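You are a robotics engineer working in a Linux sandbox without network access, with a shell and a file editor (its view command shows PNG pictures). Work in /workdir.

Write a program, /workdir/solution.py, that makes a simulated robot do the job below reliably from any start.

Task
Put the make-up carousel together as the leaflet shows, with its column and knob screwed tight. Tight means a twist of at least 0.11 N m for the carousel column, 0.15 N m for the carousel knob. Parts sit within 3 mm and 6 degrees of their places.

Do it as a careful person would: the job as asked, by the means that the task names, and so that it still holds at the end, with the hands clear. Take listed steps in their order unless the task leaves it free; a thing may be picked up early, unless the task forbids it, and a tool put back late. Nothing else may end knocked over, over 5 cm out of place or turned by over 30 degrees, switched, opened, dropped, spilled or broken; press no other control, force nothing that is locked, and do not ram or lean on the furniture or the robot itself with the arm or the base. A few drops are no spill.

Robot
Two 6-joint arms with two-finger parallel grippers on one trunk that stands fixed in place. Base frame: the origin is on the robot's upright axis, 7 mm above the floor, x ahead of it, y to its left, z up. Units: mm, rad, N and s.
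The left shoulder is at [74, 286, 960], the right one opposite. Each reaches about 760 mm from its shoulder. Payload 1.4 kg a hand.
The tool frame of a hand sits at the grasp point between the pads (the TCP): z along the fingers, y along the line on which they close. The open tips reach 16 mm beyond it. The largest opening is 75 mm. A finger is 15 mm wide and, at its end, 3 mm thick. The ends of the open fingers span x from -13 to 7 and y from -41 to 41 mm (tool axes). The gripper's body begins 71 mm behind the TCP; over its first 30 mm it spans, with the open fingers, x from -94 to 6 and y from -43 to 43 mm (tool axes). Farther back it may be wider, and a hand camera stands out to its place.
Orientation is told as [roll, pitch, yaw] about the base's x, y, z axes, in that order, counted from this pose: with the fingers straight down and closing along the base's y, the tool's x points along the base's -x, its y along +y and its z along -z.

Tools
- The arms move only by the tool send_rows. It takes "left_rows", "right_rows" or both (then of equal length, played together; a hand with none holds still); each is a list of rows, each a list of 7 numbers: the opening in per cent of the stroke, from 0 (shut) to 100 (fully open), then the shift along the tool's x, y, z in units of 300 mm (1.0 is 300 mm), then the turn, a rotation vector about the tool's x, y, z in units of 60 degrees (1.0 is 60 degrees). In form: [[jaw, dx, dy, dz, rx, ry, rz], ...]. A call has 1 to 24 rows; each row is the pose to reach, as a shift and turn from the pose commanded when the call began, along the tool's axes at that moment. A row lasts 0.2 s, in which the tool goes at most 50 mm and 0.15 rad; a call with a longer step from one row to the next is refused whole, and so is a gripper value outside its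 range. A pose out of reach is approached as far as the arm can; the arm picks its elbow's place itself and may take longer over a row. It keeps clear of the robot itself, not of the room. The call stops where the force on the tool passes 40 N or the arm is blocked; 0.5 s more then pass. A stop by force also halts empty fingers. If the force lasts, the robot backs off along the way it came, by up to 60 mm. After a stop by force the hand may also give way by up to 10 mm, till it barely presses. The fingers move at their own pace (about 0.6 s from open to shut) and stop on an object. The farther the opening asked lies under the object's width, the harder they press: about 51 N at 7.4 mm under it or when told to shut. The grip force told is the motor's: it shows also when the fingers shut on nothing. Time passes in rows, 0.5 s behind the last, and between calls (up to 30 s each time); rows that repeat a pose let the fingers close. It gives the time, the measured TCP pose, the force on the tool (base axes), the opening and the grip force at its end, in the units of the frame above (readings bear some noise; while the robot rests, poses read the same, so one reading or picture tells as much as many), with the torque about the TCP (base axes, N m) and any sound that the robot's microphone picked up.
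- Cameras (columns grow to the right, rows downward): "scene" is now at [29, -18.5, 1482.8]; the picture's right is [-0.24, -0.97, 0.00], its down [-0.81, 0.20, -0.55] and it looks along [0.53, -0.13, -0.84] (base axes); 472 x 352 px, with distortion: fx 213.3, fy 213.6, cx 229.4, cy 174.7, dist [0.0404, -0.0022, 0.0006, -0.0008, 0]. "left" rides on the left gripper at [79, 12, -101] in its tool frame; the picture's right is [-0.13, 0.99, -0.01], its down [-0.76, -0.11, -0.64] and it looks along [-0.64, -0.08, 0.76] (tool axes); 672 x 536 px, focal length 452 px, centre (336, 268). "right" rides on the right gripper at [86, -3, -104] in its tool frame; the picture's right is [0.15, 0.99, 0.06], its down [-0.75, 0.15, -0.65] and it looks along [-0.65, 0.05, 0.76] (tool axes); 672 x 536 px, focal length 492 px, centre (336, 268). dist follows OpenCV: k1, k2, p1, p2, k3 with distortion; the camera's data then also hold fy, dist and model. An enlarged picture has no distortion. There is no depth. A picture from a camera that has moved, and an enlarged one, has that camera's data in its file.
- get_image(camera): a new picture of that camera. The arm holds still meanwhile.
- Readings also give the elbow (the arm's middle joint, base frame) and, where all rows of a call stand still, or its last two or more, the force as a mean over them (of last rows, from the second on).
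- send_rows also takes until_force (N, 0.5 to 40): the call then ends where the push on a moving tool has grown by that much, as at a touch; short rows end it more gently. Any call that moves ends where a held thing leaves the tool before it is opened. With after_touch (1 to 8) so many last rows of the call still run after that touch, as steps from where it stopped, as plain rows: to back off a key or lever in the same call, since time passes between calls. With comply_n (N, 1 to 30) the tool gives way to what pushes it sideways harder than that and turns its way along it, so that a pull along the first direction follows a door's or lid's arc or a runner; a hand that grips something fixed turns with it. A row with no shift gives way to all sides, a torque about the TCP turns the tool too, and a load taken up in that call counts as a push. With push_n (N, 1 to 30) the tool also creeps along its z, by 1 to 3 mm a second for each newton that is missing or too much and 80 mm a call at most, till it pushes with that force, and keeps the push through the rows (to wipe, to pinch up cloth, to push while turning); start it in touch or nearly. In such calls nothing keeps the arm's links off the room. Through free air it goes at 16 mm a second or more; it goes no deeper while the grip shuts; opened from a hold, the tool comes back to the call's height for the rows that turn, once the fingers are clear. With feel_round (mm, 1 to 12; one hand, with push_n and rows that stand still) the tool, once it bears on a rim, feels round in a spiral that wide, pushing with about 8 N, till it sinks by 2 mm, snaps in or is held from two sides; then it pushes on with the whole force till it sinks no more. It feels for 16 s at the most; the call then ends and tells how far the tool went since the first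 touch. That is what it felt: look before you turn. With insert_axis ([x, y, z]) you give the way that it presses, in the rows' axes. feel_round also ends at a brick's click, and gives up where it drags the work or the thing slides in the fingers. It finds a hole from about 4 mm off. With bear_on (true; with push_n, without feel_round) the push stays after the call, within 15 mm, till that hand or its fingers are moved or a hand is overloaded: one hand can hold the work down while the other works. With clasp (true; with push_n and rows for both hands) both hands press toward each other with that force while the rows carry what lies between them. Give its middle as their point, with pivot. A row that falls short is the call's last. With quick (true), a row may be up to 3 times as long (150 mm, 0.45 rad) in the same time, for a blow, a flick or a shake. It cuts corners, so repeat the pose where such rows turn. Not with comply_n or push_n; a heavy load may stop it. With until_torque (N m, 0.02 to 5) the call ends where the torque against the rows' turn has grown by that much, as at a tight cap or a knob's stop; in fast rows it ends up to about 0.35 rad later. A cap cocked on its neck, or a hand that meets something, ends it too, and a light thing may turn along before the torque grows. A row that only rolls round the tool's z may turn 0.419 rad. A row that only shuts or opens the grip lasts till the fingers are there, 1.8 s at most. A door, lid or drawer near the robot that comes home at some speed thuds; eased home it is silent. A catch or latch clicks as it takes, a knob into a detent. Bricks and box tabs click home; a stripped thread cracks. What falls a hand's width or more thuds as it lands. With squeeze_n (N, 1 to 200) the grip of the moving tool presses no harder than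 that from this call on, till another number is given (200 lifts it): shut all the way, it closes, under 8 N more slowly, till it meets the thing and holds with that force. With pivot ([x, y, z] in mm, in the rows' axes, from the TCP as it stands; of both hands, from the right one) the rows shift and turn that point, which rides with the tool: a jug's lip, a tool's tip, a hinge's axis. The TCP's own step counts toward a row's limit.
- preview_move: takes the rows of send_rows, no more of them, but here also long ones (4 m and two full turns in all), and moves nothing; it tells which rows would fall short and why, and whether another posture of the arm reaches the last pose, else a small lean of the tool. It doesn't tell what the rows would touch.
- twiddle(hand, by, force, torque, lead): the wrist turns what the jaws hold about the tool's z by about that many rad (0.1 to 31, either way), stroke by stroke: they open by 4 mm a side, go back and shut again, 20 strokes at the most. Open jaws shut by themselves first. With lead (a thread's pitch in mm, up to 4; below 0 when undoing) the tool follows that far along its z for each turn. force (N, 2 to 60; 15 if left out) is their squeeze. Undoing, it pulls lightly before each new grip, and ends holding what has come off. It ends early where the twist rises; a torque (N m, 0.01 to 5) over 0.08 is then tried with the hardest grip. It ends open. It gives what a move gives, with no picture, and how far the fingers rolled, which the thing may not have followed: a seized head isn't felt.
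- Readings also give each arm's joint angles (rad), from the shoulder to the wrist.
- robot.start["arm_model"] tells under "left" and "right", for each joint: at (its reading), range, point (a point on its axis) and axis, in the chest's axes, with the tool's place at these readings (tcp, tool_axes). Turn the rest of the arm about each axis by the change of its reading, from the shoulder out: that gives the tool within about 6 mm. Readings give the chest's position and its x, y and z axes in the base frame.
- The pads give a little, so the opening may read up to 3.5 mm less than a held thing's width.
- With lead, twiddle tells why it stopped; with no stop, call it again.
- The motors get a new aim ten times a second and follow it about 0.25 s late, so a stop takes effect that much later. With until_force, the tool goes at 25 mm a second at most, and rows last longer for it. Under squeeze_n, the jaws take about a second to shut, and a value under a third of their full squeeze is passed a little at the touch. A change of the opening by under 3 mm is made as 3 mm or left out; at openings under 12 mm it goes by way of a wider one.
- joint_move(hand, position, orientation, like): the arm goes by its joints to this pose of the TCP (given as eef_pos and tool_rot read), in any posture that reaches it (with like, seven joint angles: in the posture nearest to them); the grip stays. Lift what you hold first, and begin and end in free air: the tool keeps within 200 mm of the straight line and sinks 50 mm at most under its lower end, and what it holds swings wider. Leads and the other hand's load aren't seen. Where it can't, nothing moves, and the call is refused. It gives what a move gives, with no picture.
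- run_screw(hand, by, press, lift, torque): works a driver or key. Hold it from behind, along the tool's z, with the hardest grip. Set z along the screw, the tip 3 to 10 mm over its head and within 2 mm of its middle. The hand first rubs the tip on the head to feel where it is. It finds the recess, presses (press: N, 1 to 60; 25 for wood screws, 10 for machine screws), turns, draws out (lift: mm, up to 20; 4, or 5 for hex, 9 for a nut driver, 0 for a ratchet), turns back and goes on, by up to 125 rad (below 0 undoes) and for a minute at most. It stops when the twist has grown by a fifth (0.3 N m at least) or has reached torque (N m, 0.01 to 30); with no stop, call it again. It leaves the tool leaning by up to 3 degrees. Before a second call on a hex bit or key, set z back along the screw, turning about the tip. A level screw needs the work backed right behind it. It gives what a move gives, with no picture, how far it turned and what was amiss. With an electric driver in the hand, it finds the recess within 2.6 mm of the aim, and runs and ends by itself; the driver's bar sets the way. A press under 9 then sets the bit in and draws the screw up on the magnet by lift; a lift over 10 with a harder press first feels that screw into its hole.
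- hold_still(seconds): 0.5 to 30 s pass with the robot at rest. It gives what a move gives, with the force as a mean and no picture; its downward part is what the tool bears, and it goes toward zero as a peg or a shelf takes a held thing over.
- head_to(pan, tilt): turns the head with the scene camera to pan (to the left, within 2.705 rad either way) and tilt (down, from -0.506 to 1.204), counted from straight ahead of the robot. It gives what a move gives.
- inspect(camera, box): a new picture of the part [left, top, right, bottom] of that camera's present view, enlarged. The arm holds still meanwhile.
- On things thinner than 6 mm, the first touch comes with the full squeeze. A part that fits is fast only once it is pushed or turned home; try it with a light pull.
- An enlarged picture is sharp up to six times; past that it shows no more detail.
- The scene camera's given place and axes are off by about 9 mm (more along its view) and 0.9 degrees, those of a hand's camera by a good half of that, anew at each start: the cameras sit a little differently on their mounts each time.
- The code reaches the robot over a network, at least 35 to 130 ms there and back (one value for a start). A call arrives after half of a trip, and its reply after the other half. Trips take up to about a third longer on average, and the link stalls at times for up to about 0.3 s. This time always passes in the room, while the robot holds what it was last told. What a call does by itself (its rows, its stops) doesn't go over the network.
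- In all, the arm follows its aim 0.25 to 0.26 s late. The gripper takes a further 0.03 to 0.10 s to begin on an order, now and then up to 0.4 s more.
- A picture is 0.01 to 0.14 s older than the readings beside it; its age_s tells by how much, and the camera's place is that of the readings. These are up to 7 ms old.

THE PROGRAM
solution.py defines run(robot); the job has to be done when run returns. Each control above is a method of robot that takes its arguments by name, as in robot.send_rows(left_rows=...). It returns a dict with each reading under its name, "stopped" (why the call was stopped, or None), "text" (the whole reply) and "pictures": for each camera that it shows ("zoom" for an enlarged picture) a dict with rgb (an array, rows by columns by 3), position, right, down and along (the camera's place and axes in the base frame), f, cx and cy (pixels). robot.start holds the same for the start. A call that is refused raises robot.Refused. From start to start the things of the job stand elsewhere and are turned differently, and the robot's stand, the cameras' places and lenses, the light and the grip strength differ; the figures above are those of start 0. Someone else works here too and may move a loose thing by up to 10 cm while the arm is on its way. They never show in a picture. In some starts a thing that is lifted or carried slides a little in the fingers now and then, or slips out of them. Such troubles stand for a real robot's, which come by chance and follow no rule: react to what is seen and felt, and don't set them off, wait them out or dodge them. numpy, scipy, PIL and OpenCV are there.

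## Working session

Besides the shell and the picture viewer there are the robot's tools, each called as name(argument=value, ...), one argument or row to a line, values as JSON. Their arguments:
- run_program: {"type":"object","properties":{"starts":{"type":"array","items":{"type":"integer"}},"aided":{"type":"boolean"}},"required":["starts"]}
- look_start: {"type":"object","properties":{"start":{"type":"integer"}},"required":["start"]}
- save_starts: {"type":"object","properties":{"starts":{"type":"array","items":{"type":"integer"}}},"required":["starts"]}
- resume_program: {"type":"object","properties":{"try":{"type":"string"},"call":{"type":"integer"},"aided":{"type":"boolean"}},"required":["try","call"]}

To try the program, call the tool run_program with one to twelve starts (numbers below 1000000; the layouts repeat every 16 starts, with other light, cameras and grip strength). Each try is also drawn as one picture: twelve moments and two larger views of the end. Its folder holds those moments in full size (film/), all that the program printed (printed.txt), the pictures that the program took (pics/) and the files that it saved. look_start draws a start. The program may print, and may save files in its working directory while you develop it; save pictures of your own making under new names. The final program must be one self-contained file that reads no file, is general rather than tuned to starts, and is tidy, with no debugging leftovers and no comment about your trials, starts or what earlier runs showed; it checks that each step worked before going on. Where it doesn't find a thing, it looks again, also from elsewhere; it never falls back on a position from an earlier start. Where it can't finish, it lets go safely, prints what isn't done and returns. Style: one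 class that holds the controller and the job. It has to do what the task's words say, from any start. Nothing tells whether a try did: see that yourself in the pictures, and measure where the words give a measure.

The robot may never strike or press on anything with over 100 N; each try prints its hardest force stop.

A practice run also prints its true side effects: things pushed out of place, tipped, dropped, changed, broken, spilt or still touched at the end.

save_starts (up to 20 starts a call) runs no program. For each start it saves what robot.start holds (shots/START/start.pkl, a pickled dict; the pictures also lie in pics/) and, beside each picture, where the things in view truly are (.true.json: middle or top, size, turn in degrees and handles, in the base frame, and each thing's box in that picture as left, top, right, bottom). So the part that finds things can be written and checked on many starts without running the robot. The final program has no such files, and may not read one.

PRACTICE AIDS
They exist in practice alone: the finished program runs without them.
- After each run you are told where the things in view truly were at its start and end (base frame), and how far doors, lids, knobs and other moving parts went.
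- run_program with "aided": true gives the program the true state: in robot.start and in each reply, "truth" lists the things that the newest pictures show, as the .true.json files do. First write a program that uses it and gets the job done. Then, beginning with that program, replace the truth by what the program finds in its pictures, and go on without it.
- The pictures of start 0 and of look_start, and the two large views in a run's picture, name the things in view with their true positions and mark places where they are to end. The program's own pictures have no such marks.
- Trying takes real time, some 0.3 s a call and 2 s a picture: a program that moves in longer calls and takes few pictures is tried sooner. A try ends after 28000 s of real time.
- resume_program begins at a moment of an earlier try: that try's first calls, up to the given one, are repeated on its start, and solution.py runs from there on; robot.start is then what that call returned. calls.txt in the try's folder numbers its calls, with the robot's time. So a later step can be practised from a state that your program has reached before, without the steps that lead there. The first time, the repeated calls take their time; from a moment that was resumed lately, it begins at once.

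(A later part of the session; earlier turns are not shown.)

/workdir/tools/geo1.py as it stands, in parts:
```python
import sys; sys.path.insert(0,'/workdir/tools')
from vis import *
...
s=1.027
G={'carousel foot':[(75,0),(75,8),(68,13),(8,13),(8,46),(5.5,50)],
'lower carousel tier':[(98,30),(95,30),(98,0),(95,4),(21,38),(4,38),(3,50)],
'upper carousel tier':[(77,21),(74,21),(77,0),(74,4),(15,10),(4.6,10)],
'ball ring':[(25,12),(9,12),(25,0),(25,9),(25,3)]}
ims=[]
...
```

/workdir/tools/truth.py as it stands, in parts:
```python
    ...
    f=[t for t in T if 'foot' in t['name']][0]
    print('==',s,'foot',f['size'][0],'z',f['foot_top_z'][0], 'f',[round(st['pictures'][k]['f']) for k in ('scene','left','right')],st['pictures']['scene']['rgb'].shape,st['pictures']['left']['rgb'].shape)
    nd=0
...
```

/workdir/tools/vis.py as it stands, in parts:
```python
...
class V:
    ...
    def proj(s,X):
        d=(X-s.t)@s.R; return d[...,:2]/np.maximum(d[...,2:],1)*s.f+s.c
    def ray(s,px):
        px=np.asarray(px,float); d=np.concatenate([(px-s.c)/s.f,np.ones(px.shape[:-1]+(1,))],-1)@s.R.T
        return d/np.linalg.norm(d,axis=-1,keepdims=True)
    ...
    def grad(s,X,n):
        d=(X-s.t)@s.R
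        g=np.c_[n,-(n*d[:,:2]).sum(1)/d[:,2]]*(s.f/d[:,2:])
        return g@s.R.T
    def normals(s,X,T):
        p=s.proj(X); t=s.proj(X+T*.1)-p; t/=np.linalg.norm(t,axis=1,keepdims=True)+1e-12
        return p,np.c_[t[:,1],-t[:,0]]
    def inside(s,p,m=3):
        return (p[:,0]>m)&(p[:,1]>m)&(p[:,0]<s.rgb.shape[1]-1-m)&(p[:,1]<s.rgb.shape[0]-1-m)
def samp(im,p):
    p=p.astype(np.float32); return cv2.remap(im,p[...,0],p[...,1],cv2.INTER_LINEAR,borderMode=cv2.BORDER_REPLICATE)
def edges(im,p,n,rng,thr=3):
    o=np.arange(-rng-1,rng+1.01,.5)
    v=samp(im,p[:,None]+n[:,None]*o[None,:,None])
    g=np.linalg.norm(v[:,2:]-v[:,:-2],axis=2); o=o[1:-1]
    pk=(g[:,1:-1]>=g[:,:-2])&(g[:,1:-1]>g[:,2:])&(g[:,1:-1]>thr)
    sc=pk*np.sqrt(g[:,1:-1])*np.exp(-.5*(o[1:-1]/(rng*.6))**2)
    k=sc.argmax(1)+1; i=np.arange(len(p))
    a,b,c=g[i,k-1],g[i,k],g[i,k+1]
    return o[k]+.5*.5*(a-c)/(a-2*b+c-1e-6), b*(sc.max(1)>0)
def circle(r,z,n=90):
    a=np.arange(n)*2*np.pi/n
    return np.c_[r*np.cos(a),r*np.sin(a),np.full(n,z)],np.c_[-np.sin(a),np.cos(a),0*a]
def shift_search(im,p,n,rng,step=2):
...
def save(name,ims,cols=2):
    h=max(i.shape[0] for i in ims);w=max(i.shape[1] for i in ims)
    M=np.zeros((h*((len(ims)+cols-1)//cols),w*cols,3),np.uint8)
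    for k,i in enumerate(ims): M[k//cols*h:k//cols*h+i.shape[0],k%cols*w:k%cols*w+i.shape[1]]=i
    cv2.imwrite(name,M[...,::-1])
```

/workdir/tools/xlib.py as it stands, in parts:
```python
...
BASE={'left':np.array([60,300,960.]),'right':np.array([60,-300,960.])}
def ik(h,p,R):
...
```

View /workdir/tmp/a.png

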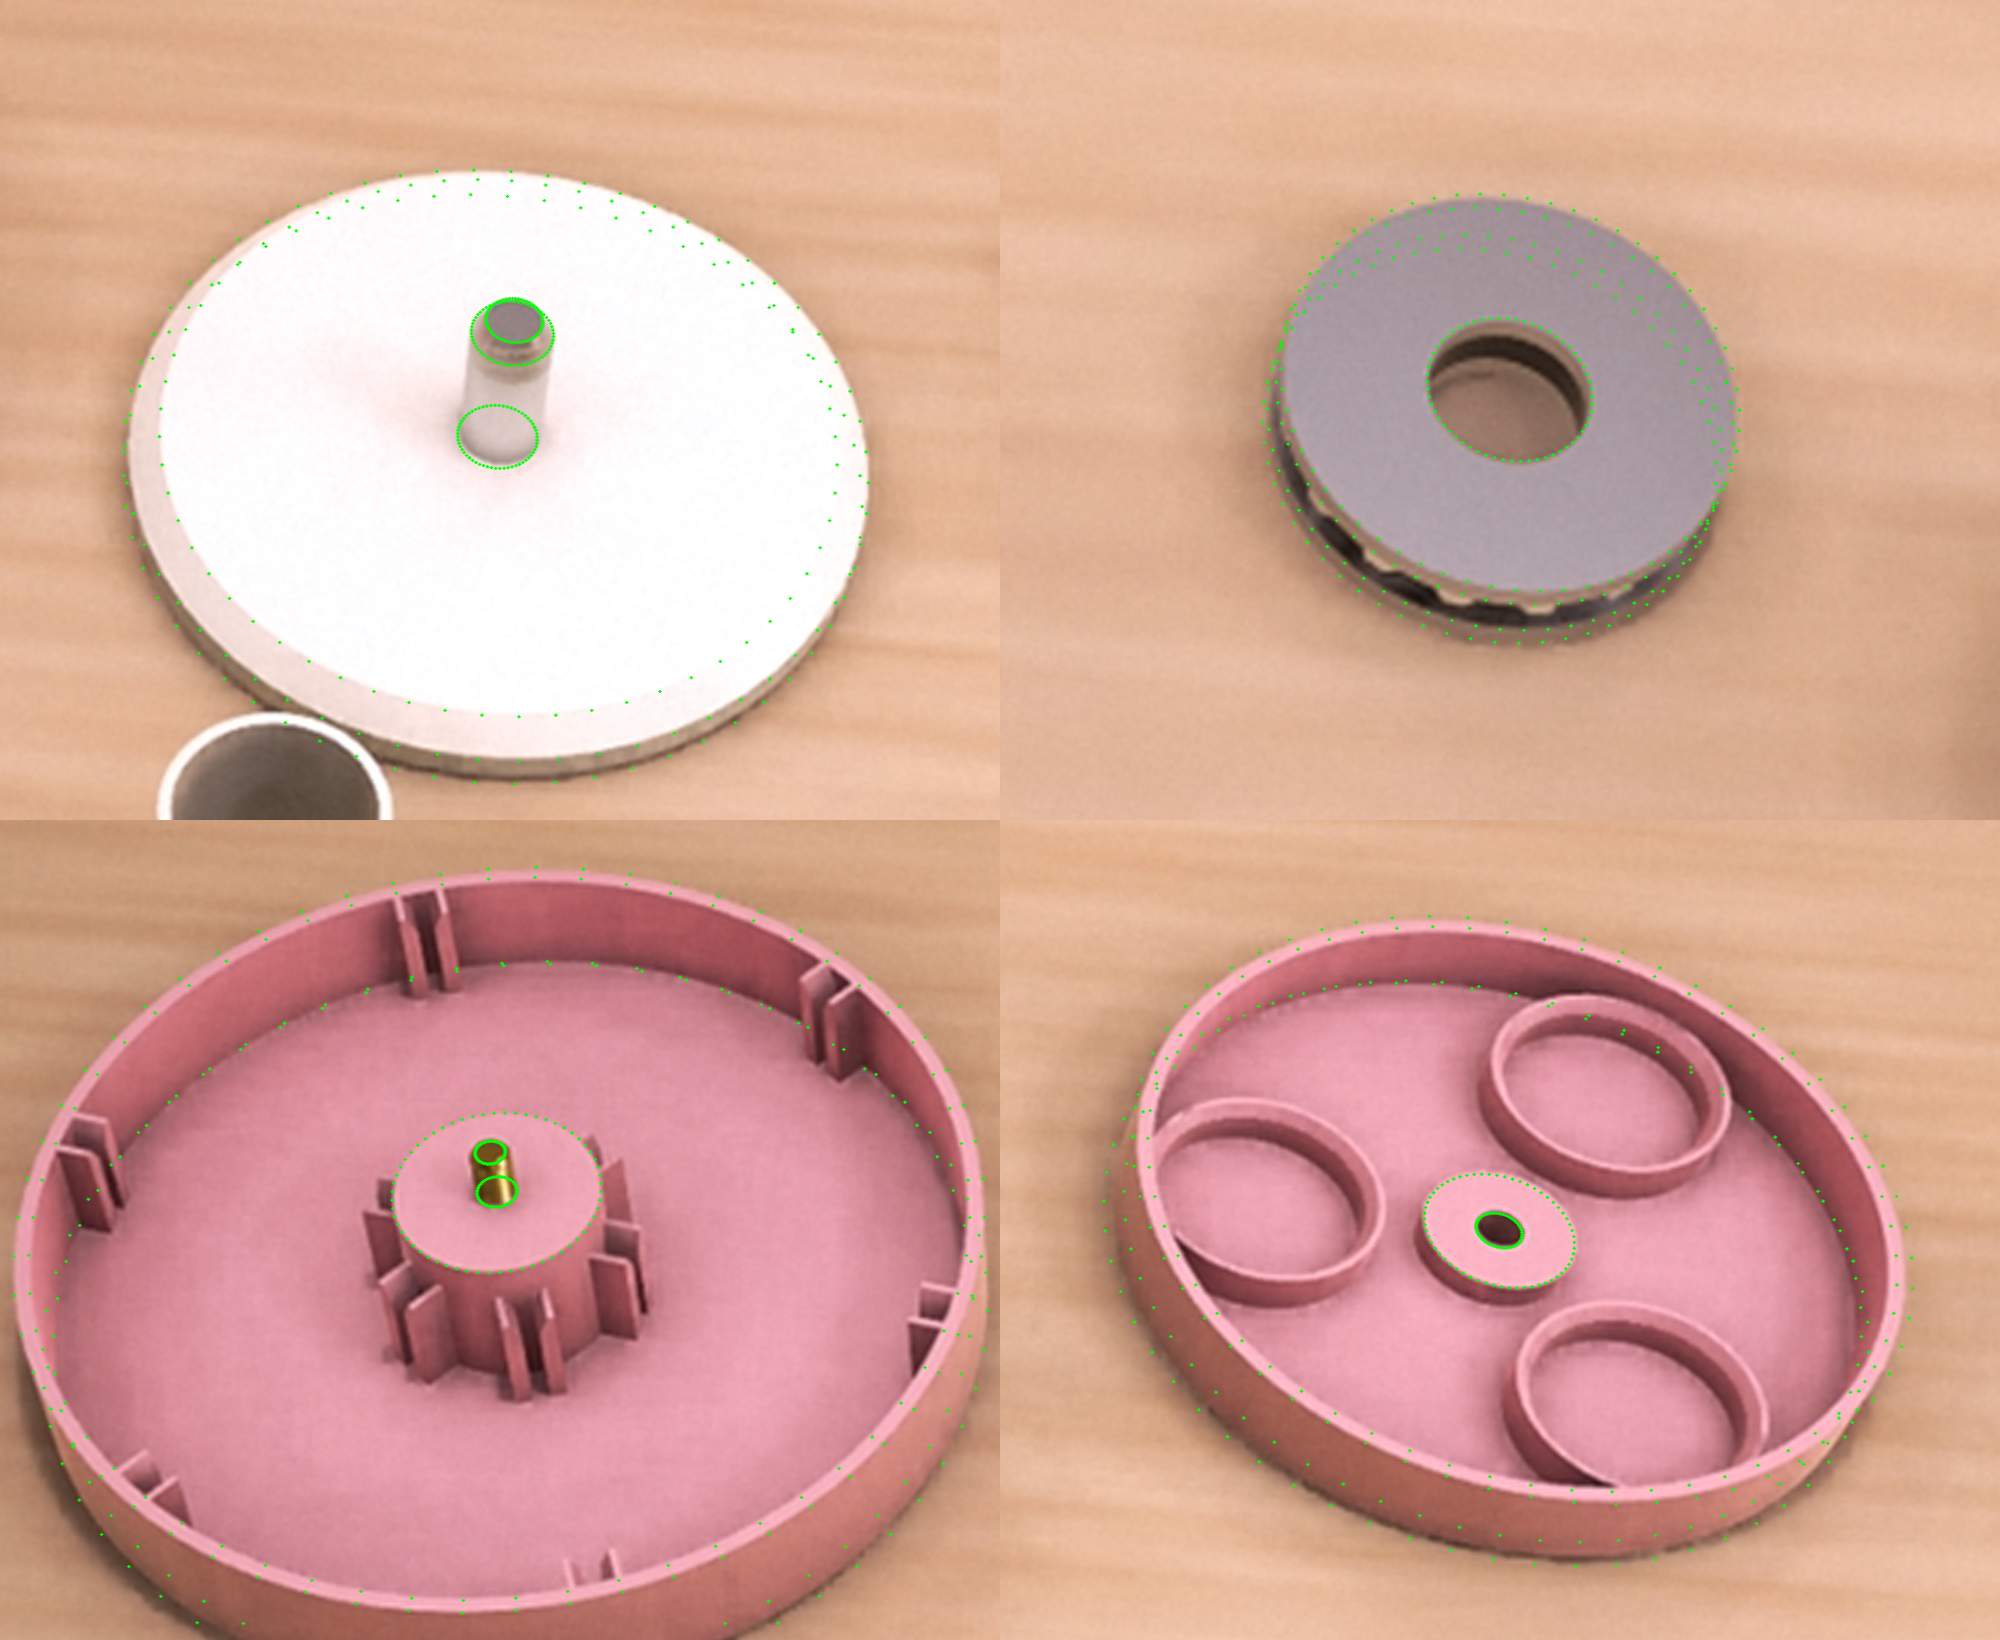

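```bash
cd /workdir; cat > tools/geo2.py <<'E'
import sys; sys.path.insert(0,'/workdir/tools')
from vis import *
import scipy.sparse as sp
run=sys.argv[1]; s=float(sys.argv[2])
D=pickle.load(open(f'runs/{run}/rec.pkl','rb'))['rec']
# profile polygons (r,z); flag = is a measured edge
G={'carousel foot':[(0,0,0),(75,0,1),(75,8,1),(68,13,1),(8,13,0),(8,46,0),(5.5,50,1),(0,50,0)],
'lower carousel tier':[(0,0,0),(97.5,0,1),(97.5,30,1),(94.5,30,1),(94.5,4,1),(21,4,0),(21,38,1),(4,38,1),(4,49,0),(3,50,0),(0,50,0)],
'upper carousel tier':[(4.6,0,0),(75,0,1),(75,21,1),(72,21,1),(72,4,0),(15,4,1),(15,10,1),(4.6,10,1)],
'ball ring':[(9,0,0),(24.5,0,0),(24.5,12,1),(9,12,1)],
'brush cup':[(0,0,0),(20.5,0,1),(20.5,62,1),(18.5,62,1),(18.5,3,0),(0,3,0)]}
G={k:np.array(v,float) for k,v in G.items()}
if len(sys.argv)>3: G=pickle.load(open('tmp/G.pkl','rb'))
objs=[t for t in D[0]['truth'] if t['name'] in G]
if run.endswith('5'): objs=[t for t in objs if t['centre'][0]!=371]
z0=objs[0]['foot_top_z'][0]+.3
O0=np.array([[*t['centre'][:2],z0] for t in objs]); O=O0.copy()
views=[];masks={}
for h in('left','right'):
    m=np.percentile(np.array([r['pic']['rgb'].max(2) for r in D if r['tag'][0]==h]),85,axis=0)<105
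    m[460:]=True
    masks[h]=cv2.dilate(m.astype(np.uint8),np.ones((13,13)))>0
for r in D:
    if r['tag'][0] in masks or (r['tag'][0]=='zoom' and not r['tag'][1].startswith('hand')):
        v=V(r['pic']); v.kind=r['tag'][0]; v.read=r['read']; views.append(v)
ras={}
for k,g in G.items():
    a=np.zeros((300,420),np.uint8); cv2.fillPoly(a,[np.round(g[:,:2]*4).astype(np.int32)],1); ras[k]=cv2.erode(a,np.ones((5,5)))
def visible(v,X):
    d=v.t-X; d/=np.linalg.norm(d,axis=1,keepdims=True)
    Q=X[:,None]+d[:,None]*np.r_[np.arange(1,50,1.),np.arange(50,220,2.5)][None,:,None]
    vis=np.ones(len(X),bool)
    for o,t in zip(O,objs):
        q=(Q-o)/s*4; r=np.hypot(q[...,0],q[...,1]).astype(int).clip(0,419); z=q[...,2].astype(int).clip(0,299)
        vis&=~ras[t['name']][z,r].any(1)
    return vis
gi={};n=0
for k,g in G.items():
    for j in range(len(g)):
        if g[j,2]: gi[k,j]=n;n+=2
NG=n
def model(v,cache=True):
    X=[];T=[];I=[]
    for i,(o,t) in enumerate(zip(O,objs)):
        for j,(r,z,f) in enumerate(G[t['name']]):
            if f:
                x,tt=circle(r*s,z*s,100 if r>50 else 40 if r>12 else 16); X.append(x+o);T.append(tt);I+=[(i,gi[t['name'],j])]*len(x)
    X=np.vstack(X);T=np.vstack(T);I=np.array(I)
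    if not hasattr(v,'vis') or not cache: v.vis=visible(v,X)
    p,n=v.normals(X,T); k=v.vis&v.inside(p)&((X-v.t)@v.R[:,2]>50)
    if v.kind in masks:
        q=p.astype(int); k&=~masks[v.kind][q[:,1].clip(0,535),q[:,0].clip(0,671)]
    return X[k],T[k],I[k],p[k],n[k]
for v in views:
    X,T,I,p,n=model(v); f=shift_search(v.im,p,n,80); best=(0,)
    if len(p)<30: v.score=0; continue
    R0=v.R
    for a in (np.radians(np.arange(-6,6.1,1.5)) if v.kind!='zoom' else [0]):
        v.R=R0@Rot.from_rotvec([0,0,a]).as_matrix()
        for it in range(2):
            X,T,I,p,n=model(v)
            if len(p)<20: break
            sc,d=f(p,n); c=p.mean(0)
            v.R=Rot.from_rotvec(np.cross(v.ray(c+d),v.ray(c))).as_matrix()@v.R
        if sc>best[0]: best=(sc,v.R)
    v.score,v.R=best
print([round(float(v.score),2) for v in views])
views=[v for v in views if v.score>.15]
Z=[v for v in views if v.kind=='zoom']
for v in Z: v.R=Z[0].R.copy()
H=[v for v in views if v.kind!='zoom']
for v in Z: v.k=0
for i,v in enumerate(H): v.k=i+1
nc=6*(len(H)+1); no=2*len(objs); N=nc+no+NG
G0={k:g.copy() for k,g in G.items()}
for it,rng in enumerate([10,8,8,6,6,5,4,4,3,3,3,2,2,2,2]):
    A=np.zeros((N,N));b=np.zeros(N)
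    for v in views:
        X,T,I,p,n=model(v,it!=5); e,w=edges(v.im,p,n,rng)
        w=(w>0)*np.minimum(w/10,1)/(1+(e/(rng*.2))**2)/(rng*.5)**2; v.rms=np.median(abs(e)); v.n=len(e)
        g=v.grad(X,n); J=np.zeros((len(X),N)); i=np.arange(len(X))
        J[:,6*v.k:6*v.k+3]=-g; J[:,6*v.k+3:6*v.k+6]=-np.cross(X-v.t,g)
        J[i,nc+2*I[:,0]]=g[:,0];J[i,nc+2*I[:,0]+1]=g[:,1]
        J[i,nc+no+I[:,1]]=(g[:,0]*T[:,1]-g[:,1]*T[:,0])*s; J[i,nc+no+I[:,1]+1]=g[:,2]*s
        v.H=(J[:,6*v.k:6*v.k+6].T*w)@J[:,6*v.k:6*v.k+6]
        J=sp.csr_matrix(J); A+=(J.T@sp.diags(w)@J).toarray(); b+=J.T@(w*e)
    for v in H+Z[:1]:
        k=6*v.k; W=1/np.r_[[10]*3,[.06]*3]**2; A[k:k+6,k:k+6]+=np.diag(W); b[k:k+6]-=W*np.r_[v.t-v.t0,Rot.from_matrix(v.R@v.R0.T).as_rotvec()]
    k=np.arange(nc,nc+no); A[k,k]+=1/.3**2; b[k]-=(O-O0)[:,:2].ravel()/.3**2
    for (nm,j),i in gi.items():
        for c in range(2):
            sg=.01 if (c==1 and G0[nm][j,1]==0) or it<4 else .5
            k=nc+no+i+c; A[k,k]+=1/sg**2; b[k]-=(G[nm][j,c]-G0[nm][j,c])/sg**2
    x=np.linalg.solve(A,b)
    for v in views: v.t=v.t+x[6*v.k:6*v.k+3]; v.R=Rot.from_rotvec(x[6*v.k+3:6*v.k+6]).as_matrix()@v.R
    O[:,:2]+=x[nc:nc+no].reshape(-1,2)
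    for (nm,j),i in gi.items(): G[nm][j,:2]+=x[nc+no+i:nc+no+i+2]
print([round(float(v.rms),2) for v in views])
for k,g in G.items(): print(k,g[g[:,2]>0,:2].round(2).tolist())
print((O-O0)[:,:2].T, 'scene',Z[0].t-Z[0].t0,np.degrees(Rot.from_matrix(Z[0].R@Z[0].R0.T).as_rotvec()))
pickle.dump((views,O,objs),open(f'tmp/{run}.pkl','wb'))
if len(sys.argv)<4: pickle.dump(G,open('tmp/G.pkl','wb'))
E
time python3 tools/geo2.py 004_start0 1.027; python3 tools/geo2.py 004_start5 0.967 g
```

```text
[0.58, 0.58, 0.58, 0.55, 0.63, 0.7, 0.69, 0.62, 0.62, 0.53, 0.49, 0.5, 0.51, 0.51, 0.49, 0.49, 0.54, 0.47, 0.45, 0.5, 0.48, 0.55, 0.52, 0.45, 0.5, 0.49, 0.5, 0.47, 0.45, 0.53, 0.48, 0.54, 0.47, 0.51, 0.42, 0.51, 0.51, 0.52, 0.5, 0.46, 0.45, 0.5, 0.51, 0.49, 0.51, 0.45, 0.45, 0.44, 0.41, 0.42, 0.57, 0.48, 0.47, 0.33, 0.54, 0.48, 0.53, 0.56, 0.4, 0.37, 0.36, 0.5, 0.5, 0.39, 0.54, 0.54, 0.51, 0.49, 0.46, 0.55, 0.42, 0.44, 0.6, 0.49, 0.49, 0.4, 0.43, 0.44, 0.49, 0.48, 0.44]
[0.24, 0.14, 0.2, 0.48, 0.18, 0.12, 0.18, 1.0, 0.31, 0.11, 0.11, 0.14, 0.1, 0.22, 0.11, 0.17, 0.13, 0.19, 0.12, 0.12, 0.23, 0.16, 0.15, 0.12, 0.16, 0.14, 0.17, 0.14, 0.13, 0.18, 0.21, 0.12, 0.22, 0.14, 0.18, 0.19, 0.19, 0.13, 0.19, 0.13, 0.16, 0.17, 0.15, 0.18, 0.2, 0.35, 0.23, 0.31, 0.36, 0.24, 0.34, 0.21, 0.21, 0.21, 0.27, 0.18, 0.35, 0.23, 0.28, 0.79, 0.2, 0.14, 0.23, 0.45, 0.13, 0.19, 0.11, 0.6, 0.41, 0.11, 0.3, 0.43, 0.24, 0.15, 0.27, 0.34, 0.32, 0.17, 0.14, 0.15, 0.17]
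carousel foot [[75.31, -0.0], [75.1, 8.22], [68.84, 14.48], [5.61, 49.8]]
lower carousel tier [[97.71, 0.0], [97.9, 28.99], [94.57, 28.99], [94.55, 4.19], [20.93, 37.41], [4.03, 37.87]]
upper carousel tier [[75.75, 0.0], [74.99, 19.35], [73.54, 20.69], [15.4, 4.19], [15.67, 10.37], [4.48, 10.38]]
ball ring [[25.01, 11.32], [8.87, 11.43]]
brush cup [[20.24, 0.0], [20.88, 62.37], [18.59, 62.38]]
[[ 0.19 -0.19  0.07  0.21 -0.01 -0.27  0.09]
 [-0.19  0.19  0.02  0.16  0.09 -0.18 -0.15]] scene [-3.02 -9.58  4.13] [-0.55 -0.24 -0.62]
[0.55, 0.58, 0.56, 0.6, 0.67, 0.64, 0.66, 0.0, 0.61, 0.4, 0.43, 0.36, 0.45, 0.49, 0.43, 0.41, 0.51, 0.38, 0.42, 0.43, 0.51, 0.42, 0.47, 0.52, 0.48, 0.44, 0.42, 0.41, 0.4, 0.43, 0.44, 0.45, 0.41, 0.44, 0.52, 0.44, 0.42, 0.39, 0.46, 0.45, 0.45, 0.42, 0.42, 0.43, 0.46, 0.47, 0.56, 0.51, 0.53, 0.51, 0.51, 0.53, 0.43, 0.52, 0.51, 0.52, 0.53, 0.51, 0.52, 0.48, 0.54, 0.56, 0.54, 0.5, 0.47, 0.58, 0.45, 0.51, 0.53, 0.5, 0.5, 0.53, 0.56, 0.51, 0.47, 0.47, 0.52, 0.56, 0.51, 0.48, 0.48]
[0.33, 0.24, 0.31, 0.39, 0.29, 0.47, 0.46, 0.68, 0.25, 0.26, 0.47, 0.22, 0.19, 0.47, 0.26, 0.3, 0.31, 0.21, 0.3, 0.24, 0.49, 0.62, 0.27, 0.32, 0.27, 0.26, 0.2, 0.19, 0.56, 0.19, 0.25, 0.85, 0.27, 0.22, 0.23, 0.27, 0.35, 0.22, 0.25, 0.87, 0.49, 0.36, 0.29, 0.18, 0.33, 0.19, 0.18, 0.37, 0.18, 0.28, 0.26, 0.33, 0.18, 0.2, 0.2, 0.28, 0.21, 0.2, 0.34, 0.24, 0.23, 0.21, 0.35, 0.27, 0.22, 0.2, 0.18, 0.21, 0.26, 0.27, 0.22, 0.23, 0.29, 0.27, 0.3, 0.19, 0.22, 0.21, 0.25, 0.21]
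carousel foot [[75.3, -0.35], [75.25, 8.09], [69.02, 14.44], [5.67, 49.84]]
lower carousel tier [[97.74, 0.38], [97.4, 28.41], [94.85, 29.34], [95.0, 4.2], [21.02, 37.53], [4.21, 38.07]]
upper carousel tier [[76.78, 0.16], [75.87, 19.52], [73.88, 20.78], [15.45, 4.06], [15.69, 10.4], [4.61, 10.39]]
ball ring [[25.05, 11.14], [8.98, 11.2]]
brush cup [[20.37, 0.04], [20.96, 62.49], [18.5, 62.46]]
[[ 0.44 -0.33 -0.31 -0.12  0.04  0.09]
 [ 0.47  0.23 -0.05 -0.05 -0.25 -0.3 ]] scene [ 6.26 -1.79  5.7 ] [ 0.19 -0.85 -0.01]
real	0m27.225s
user	0m27.135s
sys	0m0.220s
```

```bash
cd /workdir; python3 - <<'E'
import re
s=open('tools/geo2.py').read()
a=s.index("G={'carousel foot'"); b=s.index("G={k:np")
s=s[:a]+"""G={'carousel foot':[(0,0,0),(72,0,1),(72,8,1),(66,14,1),(7.8,14,0),(7.8,45,0),(5.4,48,1),(0,48,0)],
'lower carousel tier':[(0,0,0),(94,0,1),(94,28,1),(91,28,1),(91,4,1),(20,4,0),(20,36,1),(4,36,1),(4,47,0),(3,48,0),(0,48,0)],
'upper carousel tier':[(4.3,0,0),(73.5,0,1),(73.5,20,1),(70.8,20,1),(70.8,4,1),(15,4,1),(15,10,1),(4.3,10,1)],
'ball ring':[(8.5,0,0),(24,0,0),(24,11,1),(8.5,11,1)],
'brush cup':[(0,0,0),(20,0,1),(20,60,1),(17.8,60,1),(17.8,3,0),(0,3,0)]}
"""+s[b:]
open('tools/geo2.py','w').write(s)
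E
python3 tools/geo2.py 004_start0 1.069 | tail -9; python3 tools/geo2.py 004_start5 1.008 g | tail -9
cat > tools/geo3.py <<'E'
import sys; sys.path.insert(0,'/workdir/tools')
from vis import *
views,O,objs=pickle.load(open('tmp/004_start0.pkl','rb')); s=1.069
ims=[]
for nm,rm in (('carousel foot',80),('lower carousel tier',100),('upper carousel tier',80),('ball ring',30)):
    o=[o for o,t in zip(O,objs) if t['name']==nm][0]
    r,z=np.meshgrid(np.arange(0,rm,.125),np.arange(52,-3,-.125))
    S=np.zeros(r.shape);n=0
    for v in views:
        if np.linalg.norm(v.t-o)>480 and v.kind!='zoom' or not v.inside(v.proj(o[None]),20)[0]: continue
        im=v.rgb.astype(np.float32); g=np.sqrt((cv2.Sobel(im,-1,1,0)**2+cv2.Sobel(im,-1,0,1)**2).sum(2))/8; g=g/(g+30)
        for a in np.arange(0,6.28,.3)+np.random.rand():
            S+=samp(g,v.proj(o+s*np.stack([r*np.cos(a),r*np.sin(a),z],-1)))
    S=(S-S.min())/(S.max()-S.min()); im=np.repeat((S*255).astype(np.uint8)[...,None],3,2)
    im[::4,::80]=(0,255,0); im[16::80,::4]=(0,255,0)
    ims.append(im)
save('tmp/a.png',ims)
E
python3 tools/geo3.py
```

```text
[0.61, 0.61, 0.58, 0.62, 0.63, 0.67, 0.69, 0.61, 0.62, 0.53, 0.52, 0.54, 0.5, 0.52, 0.5, 0.53, 0.55, 0.48, 0.45, 0.51, 0.5, 0.57, 0.54, 0.46, 0.51, 0.5, 0.48, 0.48, 0.46, 0.55, 0.49, 0.55, 0.48, 0.51, 0.45, 0.53, 0.53, 0.55, 0.51, 0.47, 0.48, 0.51, 0.52, 0.53, 0.52, 0.46, 0.46, 0.41, 0.39, 0.43, 0.58, 0.48, 0.49, 0.37, 0.54, 0.48, 0.57, 0.56, 0.42, 0.4, 0.36, 0.51, 0.47, 0.43, 0.54, 0.46, 0.52, 0.46, 0.48, 0.53, 0.45, 0.46, 0.61, 0.49, 0.47, 0.41, 0.45, 0.45, 0.5, 0.46, 0.46]
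[0.24, 0.18, 0.31, 0.44, 0.23, 0.15, 0.16, 0.78, 0.34, 0.17, 0.2, 0.16, 0.25, 0.21, 0.19, 0.48, 0.26, 0.54, 0.74, 0.2, 0.26, 0.19, 0.2, 0.25, 0.26, 0.17, 0.18, 0.24, 0.19, 0.2, 0.24, 0.23, 0.24, 0.21, 0.27, 0.16, 0.19, 0.19, 0.19, 0.18, 0.21, 0.14, 0.19, 0.18, 0.23, 0.38, 0.26, 0.19, 0.21, 0.28, 0.26, 0.34, 0.22, 0.2, 0.25, 0.23, 0.2, 0.18, 0.27, 0.53, 0.25, 0.26, 0.27, 0.27, 0.18, 0.3, 0.26, 0.3, 0.23, 0.22, 0.3, 0.46, 0.3, 0.25, 0.33, 0.38, 0.35, 0.22, 0.21, 0.24, 0.19]
carousel foot [[72.39, -0.0], [72.2, 7.88], [66.21, 13.97], [5.39, 47.88]]
lower carousel tier [[93.92, -0.0], [93.61, 27.2], [90.92, 27.98], [90.82, 4.28], [20.13, 36.04], [3.83, 36.42]]
upper carousel tier [[72.95, 0.0], [72.68, 18.81], [70.71, 20.05], [70.99, 4.15], [14.76, 4.1], [15.09, 10.11], [4.31, 10.1]]
ball ring [[24.06, 10.72], [8.52, 10.81]]
brush cup [[19.53, 0.0], [20.08, 59.81], [17.87, 59.83]]
[[ 0.27 -0.17  0.12  0.21 -0.01 -0.34  0.05]
 [-0.26  0.04  0.12  0.06  0.05 -0.12  0.02]] scene [-3.89 -9.52  4.17] [-0.55 -0.29 -0.62]
[0.55, 0.56, 0.56, 0.61, 0.67, 0.65, 0.67, 0.0, 0.62, 0.4, 0.44, 0.36, 0.44, 0.49, 0.45, 0.41, 0.52, 0.39, 0.43, 0.43, 0.54, 0.43, 0.48, 0.53, 0.49, 0.44, 0.42, 0.41, 0.4, 0.44, 0.45, 0.46, 0.42, 0.44, 0.52, 0.47, 0.42, 0.4, 0.46, 0.47, 0.46, 0.44, 0.43, 0.45, 0.45, 0.47, 0.56, 0.52, 0.53, 0.51, 0.51, 0.54, 0.43, 0.51, 0.51, 0.52, 0.54, 0.51, 0.53, 0.48, 0.55, 0.57, 0.54, 0.5, 0.47, 0.57, 0.44, 0.51, 0.53, 0.5, 0.5, 0.53, 0.55, 0.51, 0.47, 0.46, 0.52, 0.55, 0.51, 0.49, 0.48]
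[0.23, 0.22, 0.4, 0.36, 0.28, 0.42, 0.46, 0.62, 0.22, 0.25, 0.43, 0.22, 0.17, 0.31, 0.27, 0.31, 0.32, 0.19, 0.25, 0.23, 0.36, 0.43, 0.27, 0.26, 0.26, 0.25, 0.19, 0.19, 0.37, 0.2, 0.19, 0.86, 0.26, 0.22, 0.24, 0.24, 0.31, 0.21, 0.27, 0.37, 0.38, 0.4, 0.22, 0.17, 0.36, 0.18, 0.18, 0.37, 0.19, 0.29, 0.25, 0.34, 0.16, 0.19, 0.18, 0.27, 0.2, 0.21, 0.36, 0.23, 0.24, 0.19, 0.34, 0.27, 0.19, 0.2, 0.19, 0.21, 0.25, 0.25, 0.24, 0.24, 0.28, 0.28, 0.3, 0.2, 0.24, 0.17, 0.27, 0.22]
carousel foot [[73.0, 0.48], [72.19, 7.8], [66.21, 13.88], [5.44, 47.87]]
lower carousel tier [[93.87, 0.35], [92.78, 26.97], [91.01, 28.05], [91.37, 3.72], [20.17, 35.89], [4.06, 36.46]]
upper carousel tier [[73.73, 0.24], [72.88, 18.79], [70.89, 20.01], [71.06, 4.02], [14.84, 3.98], [15.06, 10.04], [4.42, 10.03]]
ball ring [[24.03, 10.8], [8.61, 10.85]]
brush cup [[19.6, 0.08], [20.11, 60.0], [17.75, 59.97]]
[[ 0.45 -0.33 -0.35 -0.09  0.03  0.09]
 [ 0.46  0.2   0.03 -0.12 -0.27 -0.24]] scene [ 6.6  -2.05  6.45] [ 0.2  -0.81 -0.  ]
```

View /workdir/tmp/a.png

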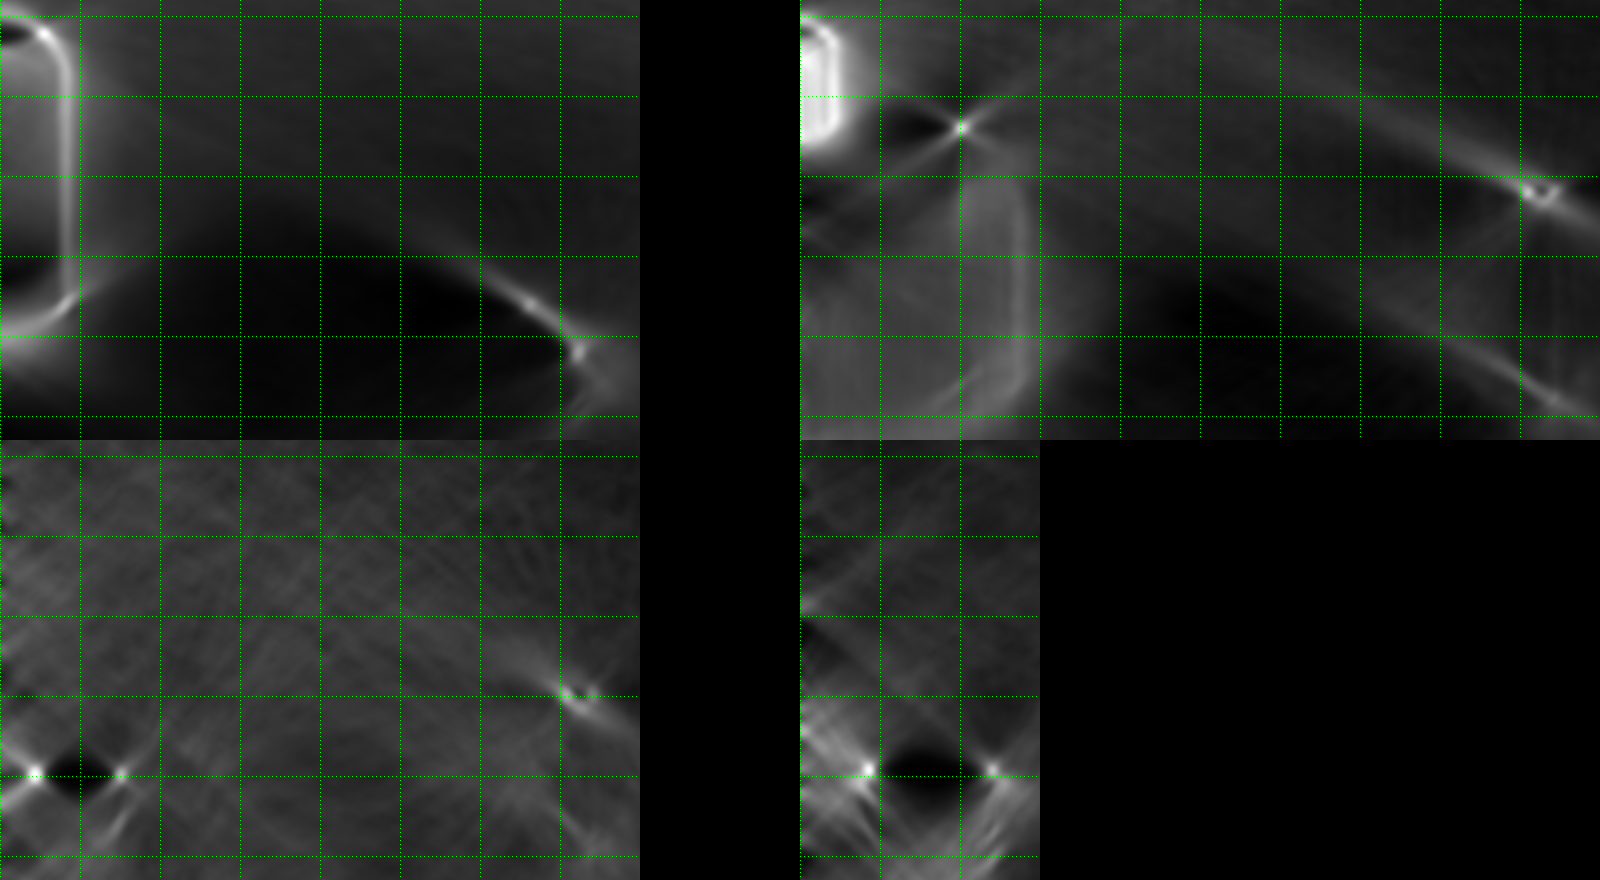

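```bash
cd /workdir; python3 - <<'E'
s=open('tools/geo2.py').read()
s=s.replace("(73.5,0,1),(73.5,20,1),(70.8,20,1),(70.8,4,1)","(74,0,0),(74,20,1),(71,20,1),(71,4,1)").replace("(7.8,14,0),(7.8,45,0)","(8,14,0),(8,44,0)").replace("(24,11,1),(8.5,11,1)","(24,10.8,1),(8.5,10.8,1)").replace("(20,0,1)","(20,0,0)").replace("(72,0,1)","(72,0,0)").replace("(94,0,1)","(94,0,0)").replace("or it<4","or it<12").replace("[10,8,8,6,6,5,4,4,3,3,3,2,2,2,2]","[8,6,6,5,4,3,3,2,2,2,1.5,1.5,1.5,1.5,1.5,1.5]")
open('tools/geo2.py','w').write(s)
s=open('tools/vis.py').read()
s=s.replace("np.sqrt(g[:,1:-1])*np.exp(-.5*(o[1:-1]/(rng*.6))**2)","g[:,1:-1]/(g[:,1:-1]+4)*np.exp(-abs(o[1:-1])/(rng*.6))")
open('tools/vis.py','w').write(s)
E
python3 tools/geo2.py 004_start0 1.069 | tail -7 &  python3 tools/geo2.py 004_start5 1.008 | tail -7; wait
cat > tools/kin1.py <<'E'
import sys; sys.path.insert(0,'/workdir/tools')
from vis import *
from xlib import *
def chain(h,p,R):
    q=ik(h,p,R); a=q[0]; e=np.array([np.cos(a),np.sin(a),0]); n=np.array([-np.sin(a),np.cos(a),0]); Z=np.array([0,0,1.])
    P1=BASE[h];P2=P1+20*e;P3=P2+264*(e*np.sin(q[1])+Z*np.cos(q[1])); W=p-R@[44,0,166.6]
    u=R[:,2]-n*(n@R[:,2]);u/=np.linalg.norm(u);P4=W-74*u
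    return q,np.array([P1,P2,P3,P4,W,W]),np.array([Z,n,n,n,np.cross(u,n),R[:,2]])
def data(run,h):
    views,O,objs=pickle.load(open(f'tmp/{run}.pkl','rb'))
    out=[]
    for v in views:
        if v.kind!=h: continue
        p=np.array(v.read[h+'_eef_pos']);R=Rot.from_euler('xyz',v.read[h+'_tool_rot']).as_matrix()@D
        y=np.r_[v.t-v.t0,Rot.from_matrix(v.R@v.R0.T).as_rotvec()]
        out.append((v,p,R,y,*chain(h,p,R)))
    return out
if __name__=='__main__':
  for run in('004_start0','004_start5'):
    for h in BASE:
        print(run,h)
        for v,p,R,y,q,P,A in data(run,h)[:10]:
            dp=v.t+v.R@v.R0.T@(p-v.t0)-p
            sd=np.sqrt(np.diag(np.linalg.inv(v.H+np.eye(6)*1e-6)))
            print(q,'dTCP',dp.round(1),'rot(tool)',np.degrees(R.T@y[3:]),'sd %.2f %.2f rms %.2f'%(sd[:3].max(),np.degrees(sd[3:].max()),v.rms))
E
python3 tools/kin1.py
```

```text
carousel foot [[72.15, 7.9], [66.16, 13.97], [5.38, 47.95]]
lower carousel tier [[94.16, 27.98], [90.89, 27.82], [91.01, 3.84], [20.11, 35.9], [3.89, 36.29]]
upper carousel tier [[74.11, 19.92], [70.79, 19.91], [70.86, 4.12], [14.89, 4.08], [15.08, 9.98], [4.33, 10.03]]
ball ring [[24.03, 10.94], [8.51, 11.04]]
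brush cup [[20.06, 60.02], [17.86, 60.04]]
[[ 0.19 -0.23  0.16  0.25 -0.05 -0.31  0.07]
 [-0.24  0.19  0.07  0.07  0.12 -0.15 -0.1 ]] scene [-3.26 -9.59  4.16] [-0.54 -0.25 -0.63]
carousel foot [[72.16, 7.95], [66.17, 14.02], [5.43, 48.02]]
lower carousel tier [[94.19, 27.94], [90.92, 27.92], [91.11, 3.71], [20.13, 35.85], [4.05, 36.17]]
upper carousel tier [[74.19, 20.06], [70.97, 19.99], [70.98, 4.07], [14.92, 3.94], [15.06, 9.99], [4.44, 10.01]]
ball ring [[24.02, 10.98], [8.62, 11.03]]
brush cup [[20.13, 60.01], [17.72, 60.04]]
[[ 0.35 -0.39 -0.17  0.05 -0.03  0.07]
 [ 0.43  0.24  0.   -0.1  -0.23 -0.29]] scene [ 6.59 -1.47  6.02] [ 0.17 -0.82 -0.02]
004_start0 left
[-0.62  0.44  1.69  0.51  0.48 -0.14] dTCP [ 4.3 -1.1 -2.4] rot(tool) [-0.43  0.18 -0.66] sd 0.42 0.06 rms 0.10
[-0.28  0.32  2.13 -0.13 -0.07  0.06] dTCP [ 2.5 -3.1  1.2] rot(tool) [-0.37  0.04 -0.28] sd 0.31 0.06 rms 0.11
[-0.61  0.26  2.14 -0.1  -0.04 -1.08] dTCP [ 3.4 -0.4 -0.6] rot(tool) [0.01 0.24 0.12] sd 0.19 0.03 rms 0.11
[-0.33  0.65  1.43  0.48  0.18 -0.6 ] dTCP [ 4.  -1.2 -0.9] rot(tool) [ 0.42  0.3  -0.1 ] sd 999.84 289.58 rms 0.14
[-0.78  0.3   2.16 -0.18  0.21  0.53] dTCP [ 1.2 -3.1 -1.8] rot(tool) [-0.9   0.45 -0.1 ] sd 0.20 0.03 rms 0.23
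[-0.73  0.62  1.61  0.47  0.81 -0.88] dTCP [ 4.1  0.3 -1. ] rot(tool) [ 0.14  0.27 -0.66] sd 0.45 0.08 rms 0.12
[-0.07  0.89  1.11  0.69 -0.42  0.14] dTCP [2.5 0.4 1.5] rot(tool) [-0.21  0.42 -0.21] sd 0.41 0.07 rms 0.33
[-0.02  0.43  1.59  0.65 -0.31 -0.53] dTCP [ 3.8 -2.1 -1.4] rot(tool) [ 0.25  0.24 -0.16] sd 931.14 218.51 rms 0.11
[-0.69  0.66  1.73 -0.11  0.2  -1.23] dTCP [ 2.1  1.  -1.6] rot(tool) [0.25 0.16 0.35] sd 0.40 0.08 rms 0.44
[-0.29  1.02  0.63  1.2   0.05 -0.76] dTCP [ 0.9  1.9 -1.7] rot(tool) [ 1.03  0.31 -1.11] sd 0.60 0.12 rms 0.33
004_start0 right
[-0.04  0.27  1.87  0.53  0.57 -0.72] dTCP [-5.2  1.2  6. ] rot(tool) [ 2.86 -1.77  1.32] sd 0.28 0.03 rms 0.33
[0.29 0.1  2.14 0.23 0.16 0.16] dTCP [-3.2  5.8  9.1] rot(tool) [ 0.73 -3.99  2.29] sd 0.23 0.03 rms 0.24
[ 0.66  0.93  0.72  1.3  -0.48  0.59] dTCP [2.4 6.  1.6] rot(tool) [-1.32 -3.76  3.79] sd 0.54 0.08 rms 0.56
[ 0.75  0.54  1.51  0.74 -0.53  0.68] dTCP [-1.   7.2  4.2] rot(tool) [-1.26 -3.57  3.93] sd 0.26 0.04 rms 0.38
[ 0.12  0.58  1.15  1.12  0.3  -1.5 ] dTCP [-6.   0.9  4.4] rot(tool) [3.19 0.55 1.85] sd 0.32 0.05 rms 0.23
[-0.61  0.17  2.57 -0.47  0.57  0.97] dTCP [-3.1 -6.2 12.5] rot(tool) [-2.06 -2.03  1.37] sd 969.90 170.85 rms 0.24
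[ 0.37  1.03  0.91  0.58  0.65 -0.52] dTCP [-0.   1.4  6.4] rot(tool) [ 0.25 -1.35 -0.92] sd 0.95 0.20 rms 0.24
[-0.2   0.46  2.1   0.04  0.91  0.34] dTCP [-3.   1.5  6.8] rot(tool) [ 0.33 -2.65  0.43] sd 0.57 0.09 rms 0.21
[0.13 1.06 0.67 1.26 0.38 1.12] dTCP [ 5.8  1.7 -1.2] rot(tool) [-1.88 -2.95  1.82] sd 0.51 0.11 rms 0.15
[-0.43  1.    0.87  0.96  0.57 -0.44] dTCP [ 0.5 -2.6  3.2] rot(tool) [ 0.54 -1.53 -0.73] sd 0.58 0.17 rms 0.16
004_start5 left
[-0.24  0.13  2.06  0.48  0.52 -0.23] dTCP [5.7 1.4 0.6] rot(tool) [-0.26 -1.18  0.15] sd 0.36 0.05 rms 0.52
[ 0.14  0.38  1.54  1.08 -0.59  0.54] dTCP [ 7.5 -7.   1.8] rot(tool) [-0.51 -0.43  0.97] sd 0.33 0.05 rms 0.32
[ 0.21  0.    2.5  -0.17 -0.09  0.08] dTCP [ 2.  -3.3  3. ] rot(tool) [ 0.03 -1.18  2.62] sd 0.37 0.07 rms 0.76
[-0.27 -0.54  2.79  0.05 -0.05 -1.06] dTCP [ 8.5  6.2 -0.2] rot(tool) [-0.44 -1.04  0.93] sd 0.30 0.04 rms 0.17
[-0.23  0.88  1.09  0.66 -0.66 -0.5 ] dTCP [ 8.9 -2.1 -1.2] rot(tool) [-1.15 -1.34  0.13] sd 743.13 209.02 rms 0.13
[ 0.12  0.4   1.83  0.36  0.19 -0.6 ] dTCP [ 1.7 -2.1  1. ] rot(tool) [-0.31 -1.61  1.45] sd 859.48 300.73 rms 0.33
[-0.6  -0.47  2.82 -0.06  0.31  0.43] dTCP [ 5.  -6.7  0.9] rot(tool) [-0.68 -0.58  1.01] sd 0.23 0.03 rms 0.26
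[-0.81  0.85  0.94  0.87  0.48  0.78] dTCP [-3.3 -7.5  0.2] rot(tool) [-1.58  0.29  4.97] sd 837.17 239.26 rms 0.52
[ 0.75  0.34  2.17  0.16 -0.89  1.09] dTCP [-3.1 -6.   6.5] rot(tool) [-0.67 -0.88  0.61] sd 0.38 0.05 rms 0.56
[-0.53  0.66  1.22  1.06  0.3   0.07] dTCP [ 6.1 -4.6 -0.2] rot(tool) [-0.74 -0.21  0.79] sd 0.40 0.09 rms 0.54
004_start5 right
[ 0.92  0.37  2.11 -0.19 -0.27  0.58] dTCP [-1.4  2.6 -1.4] rot(tool) [-0.32  0.37 -3.24] sd 0.17 0.03 rms 0.26
[ 0.4   0.35  1.7   0.52 -0.04  0.41] dTCP [-1.4  4.   1.2] rot(tool) [-0.63  0.06 -2.89] sd 0.50 0.07 rms 0.11
[ 0.56  0.37  1.81  0.31 -0.32  0.1 ] dTCP [-1.1  2.7 -0.2] rot(tool) [-0.45 -0.   -2.71] sd 0.26 0.04 rms 0.13
[ 0.84  0.82  1.36  0.03  0.17 -0.24] dTCP [-2.3  0.8 -3.2] rot(tool) [-0.02  0.58 -3.26] sd 0.19 0.03 rms 0.20
[ 0.82  0.51  1.72  0.24 -0.24  0.93] dTCP [-2.5  4.1 -1.6] rot(tool) [-0.47  0.52 -3.26] sd 0.14 0.02 rms 0.16
[ 0.83  0.82  1.25  0.38  0.03 -0.38] dTCP [-1.9  1.4 -3.5] rot(tool) [ 0.03  0.47 -3.05] sd 0.15 0.04 rms 0.17
[ 0.24  0.6   1.34  0.7   0.2  -0.53] dTCP [-2.6  4.2  0.5] rot(tool) [-0.1  -0.17 -2.9 ] sd 0.25 0.04 rms 0.15
[ 1.1   1.05  0.98  0.19 -0.38  0.08] dTCP [-2.   2.2 -7. ] rot(tool) [-0.25  0.5  -3.55] sd 0.18 0.04 rms 0.19
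[ 0.45  0.38  1.69  0.54 -0.16 -0.14] dTCP [-2.3  4.3 -0.4] rot(tool) [-0.43 -0.07 -2.89] sd 0.27 0.04 rms 0.13
[0.68 0.47 1.34 0.86 0.12 0.45] dTCP [-1.4  3.4 -0.8] rot(tool) [-0.14  0.09 -2.96] sd 0.22 0.03 rms 0.14
```

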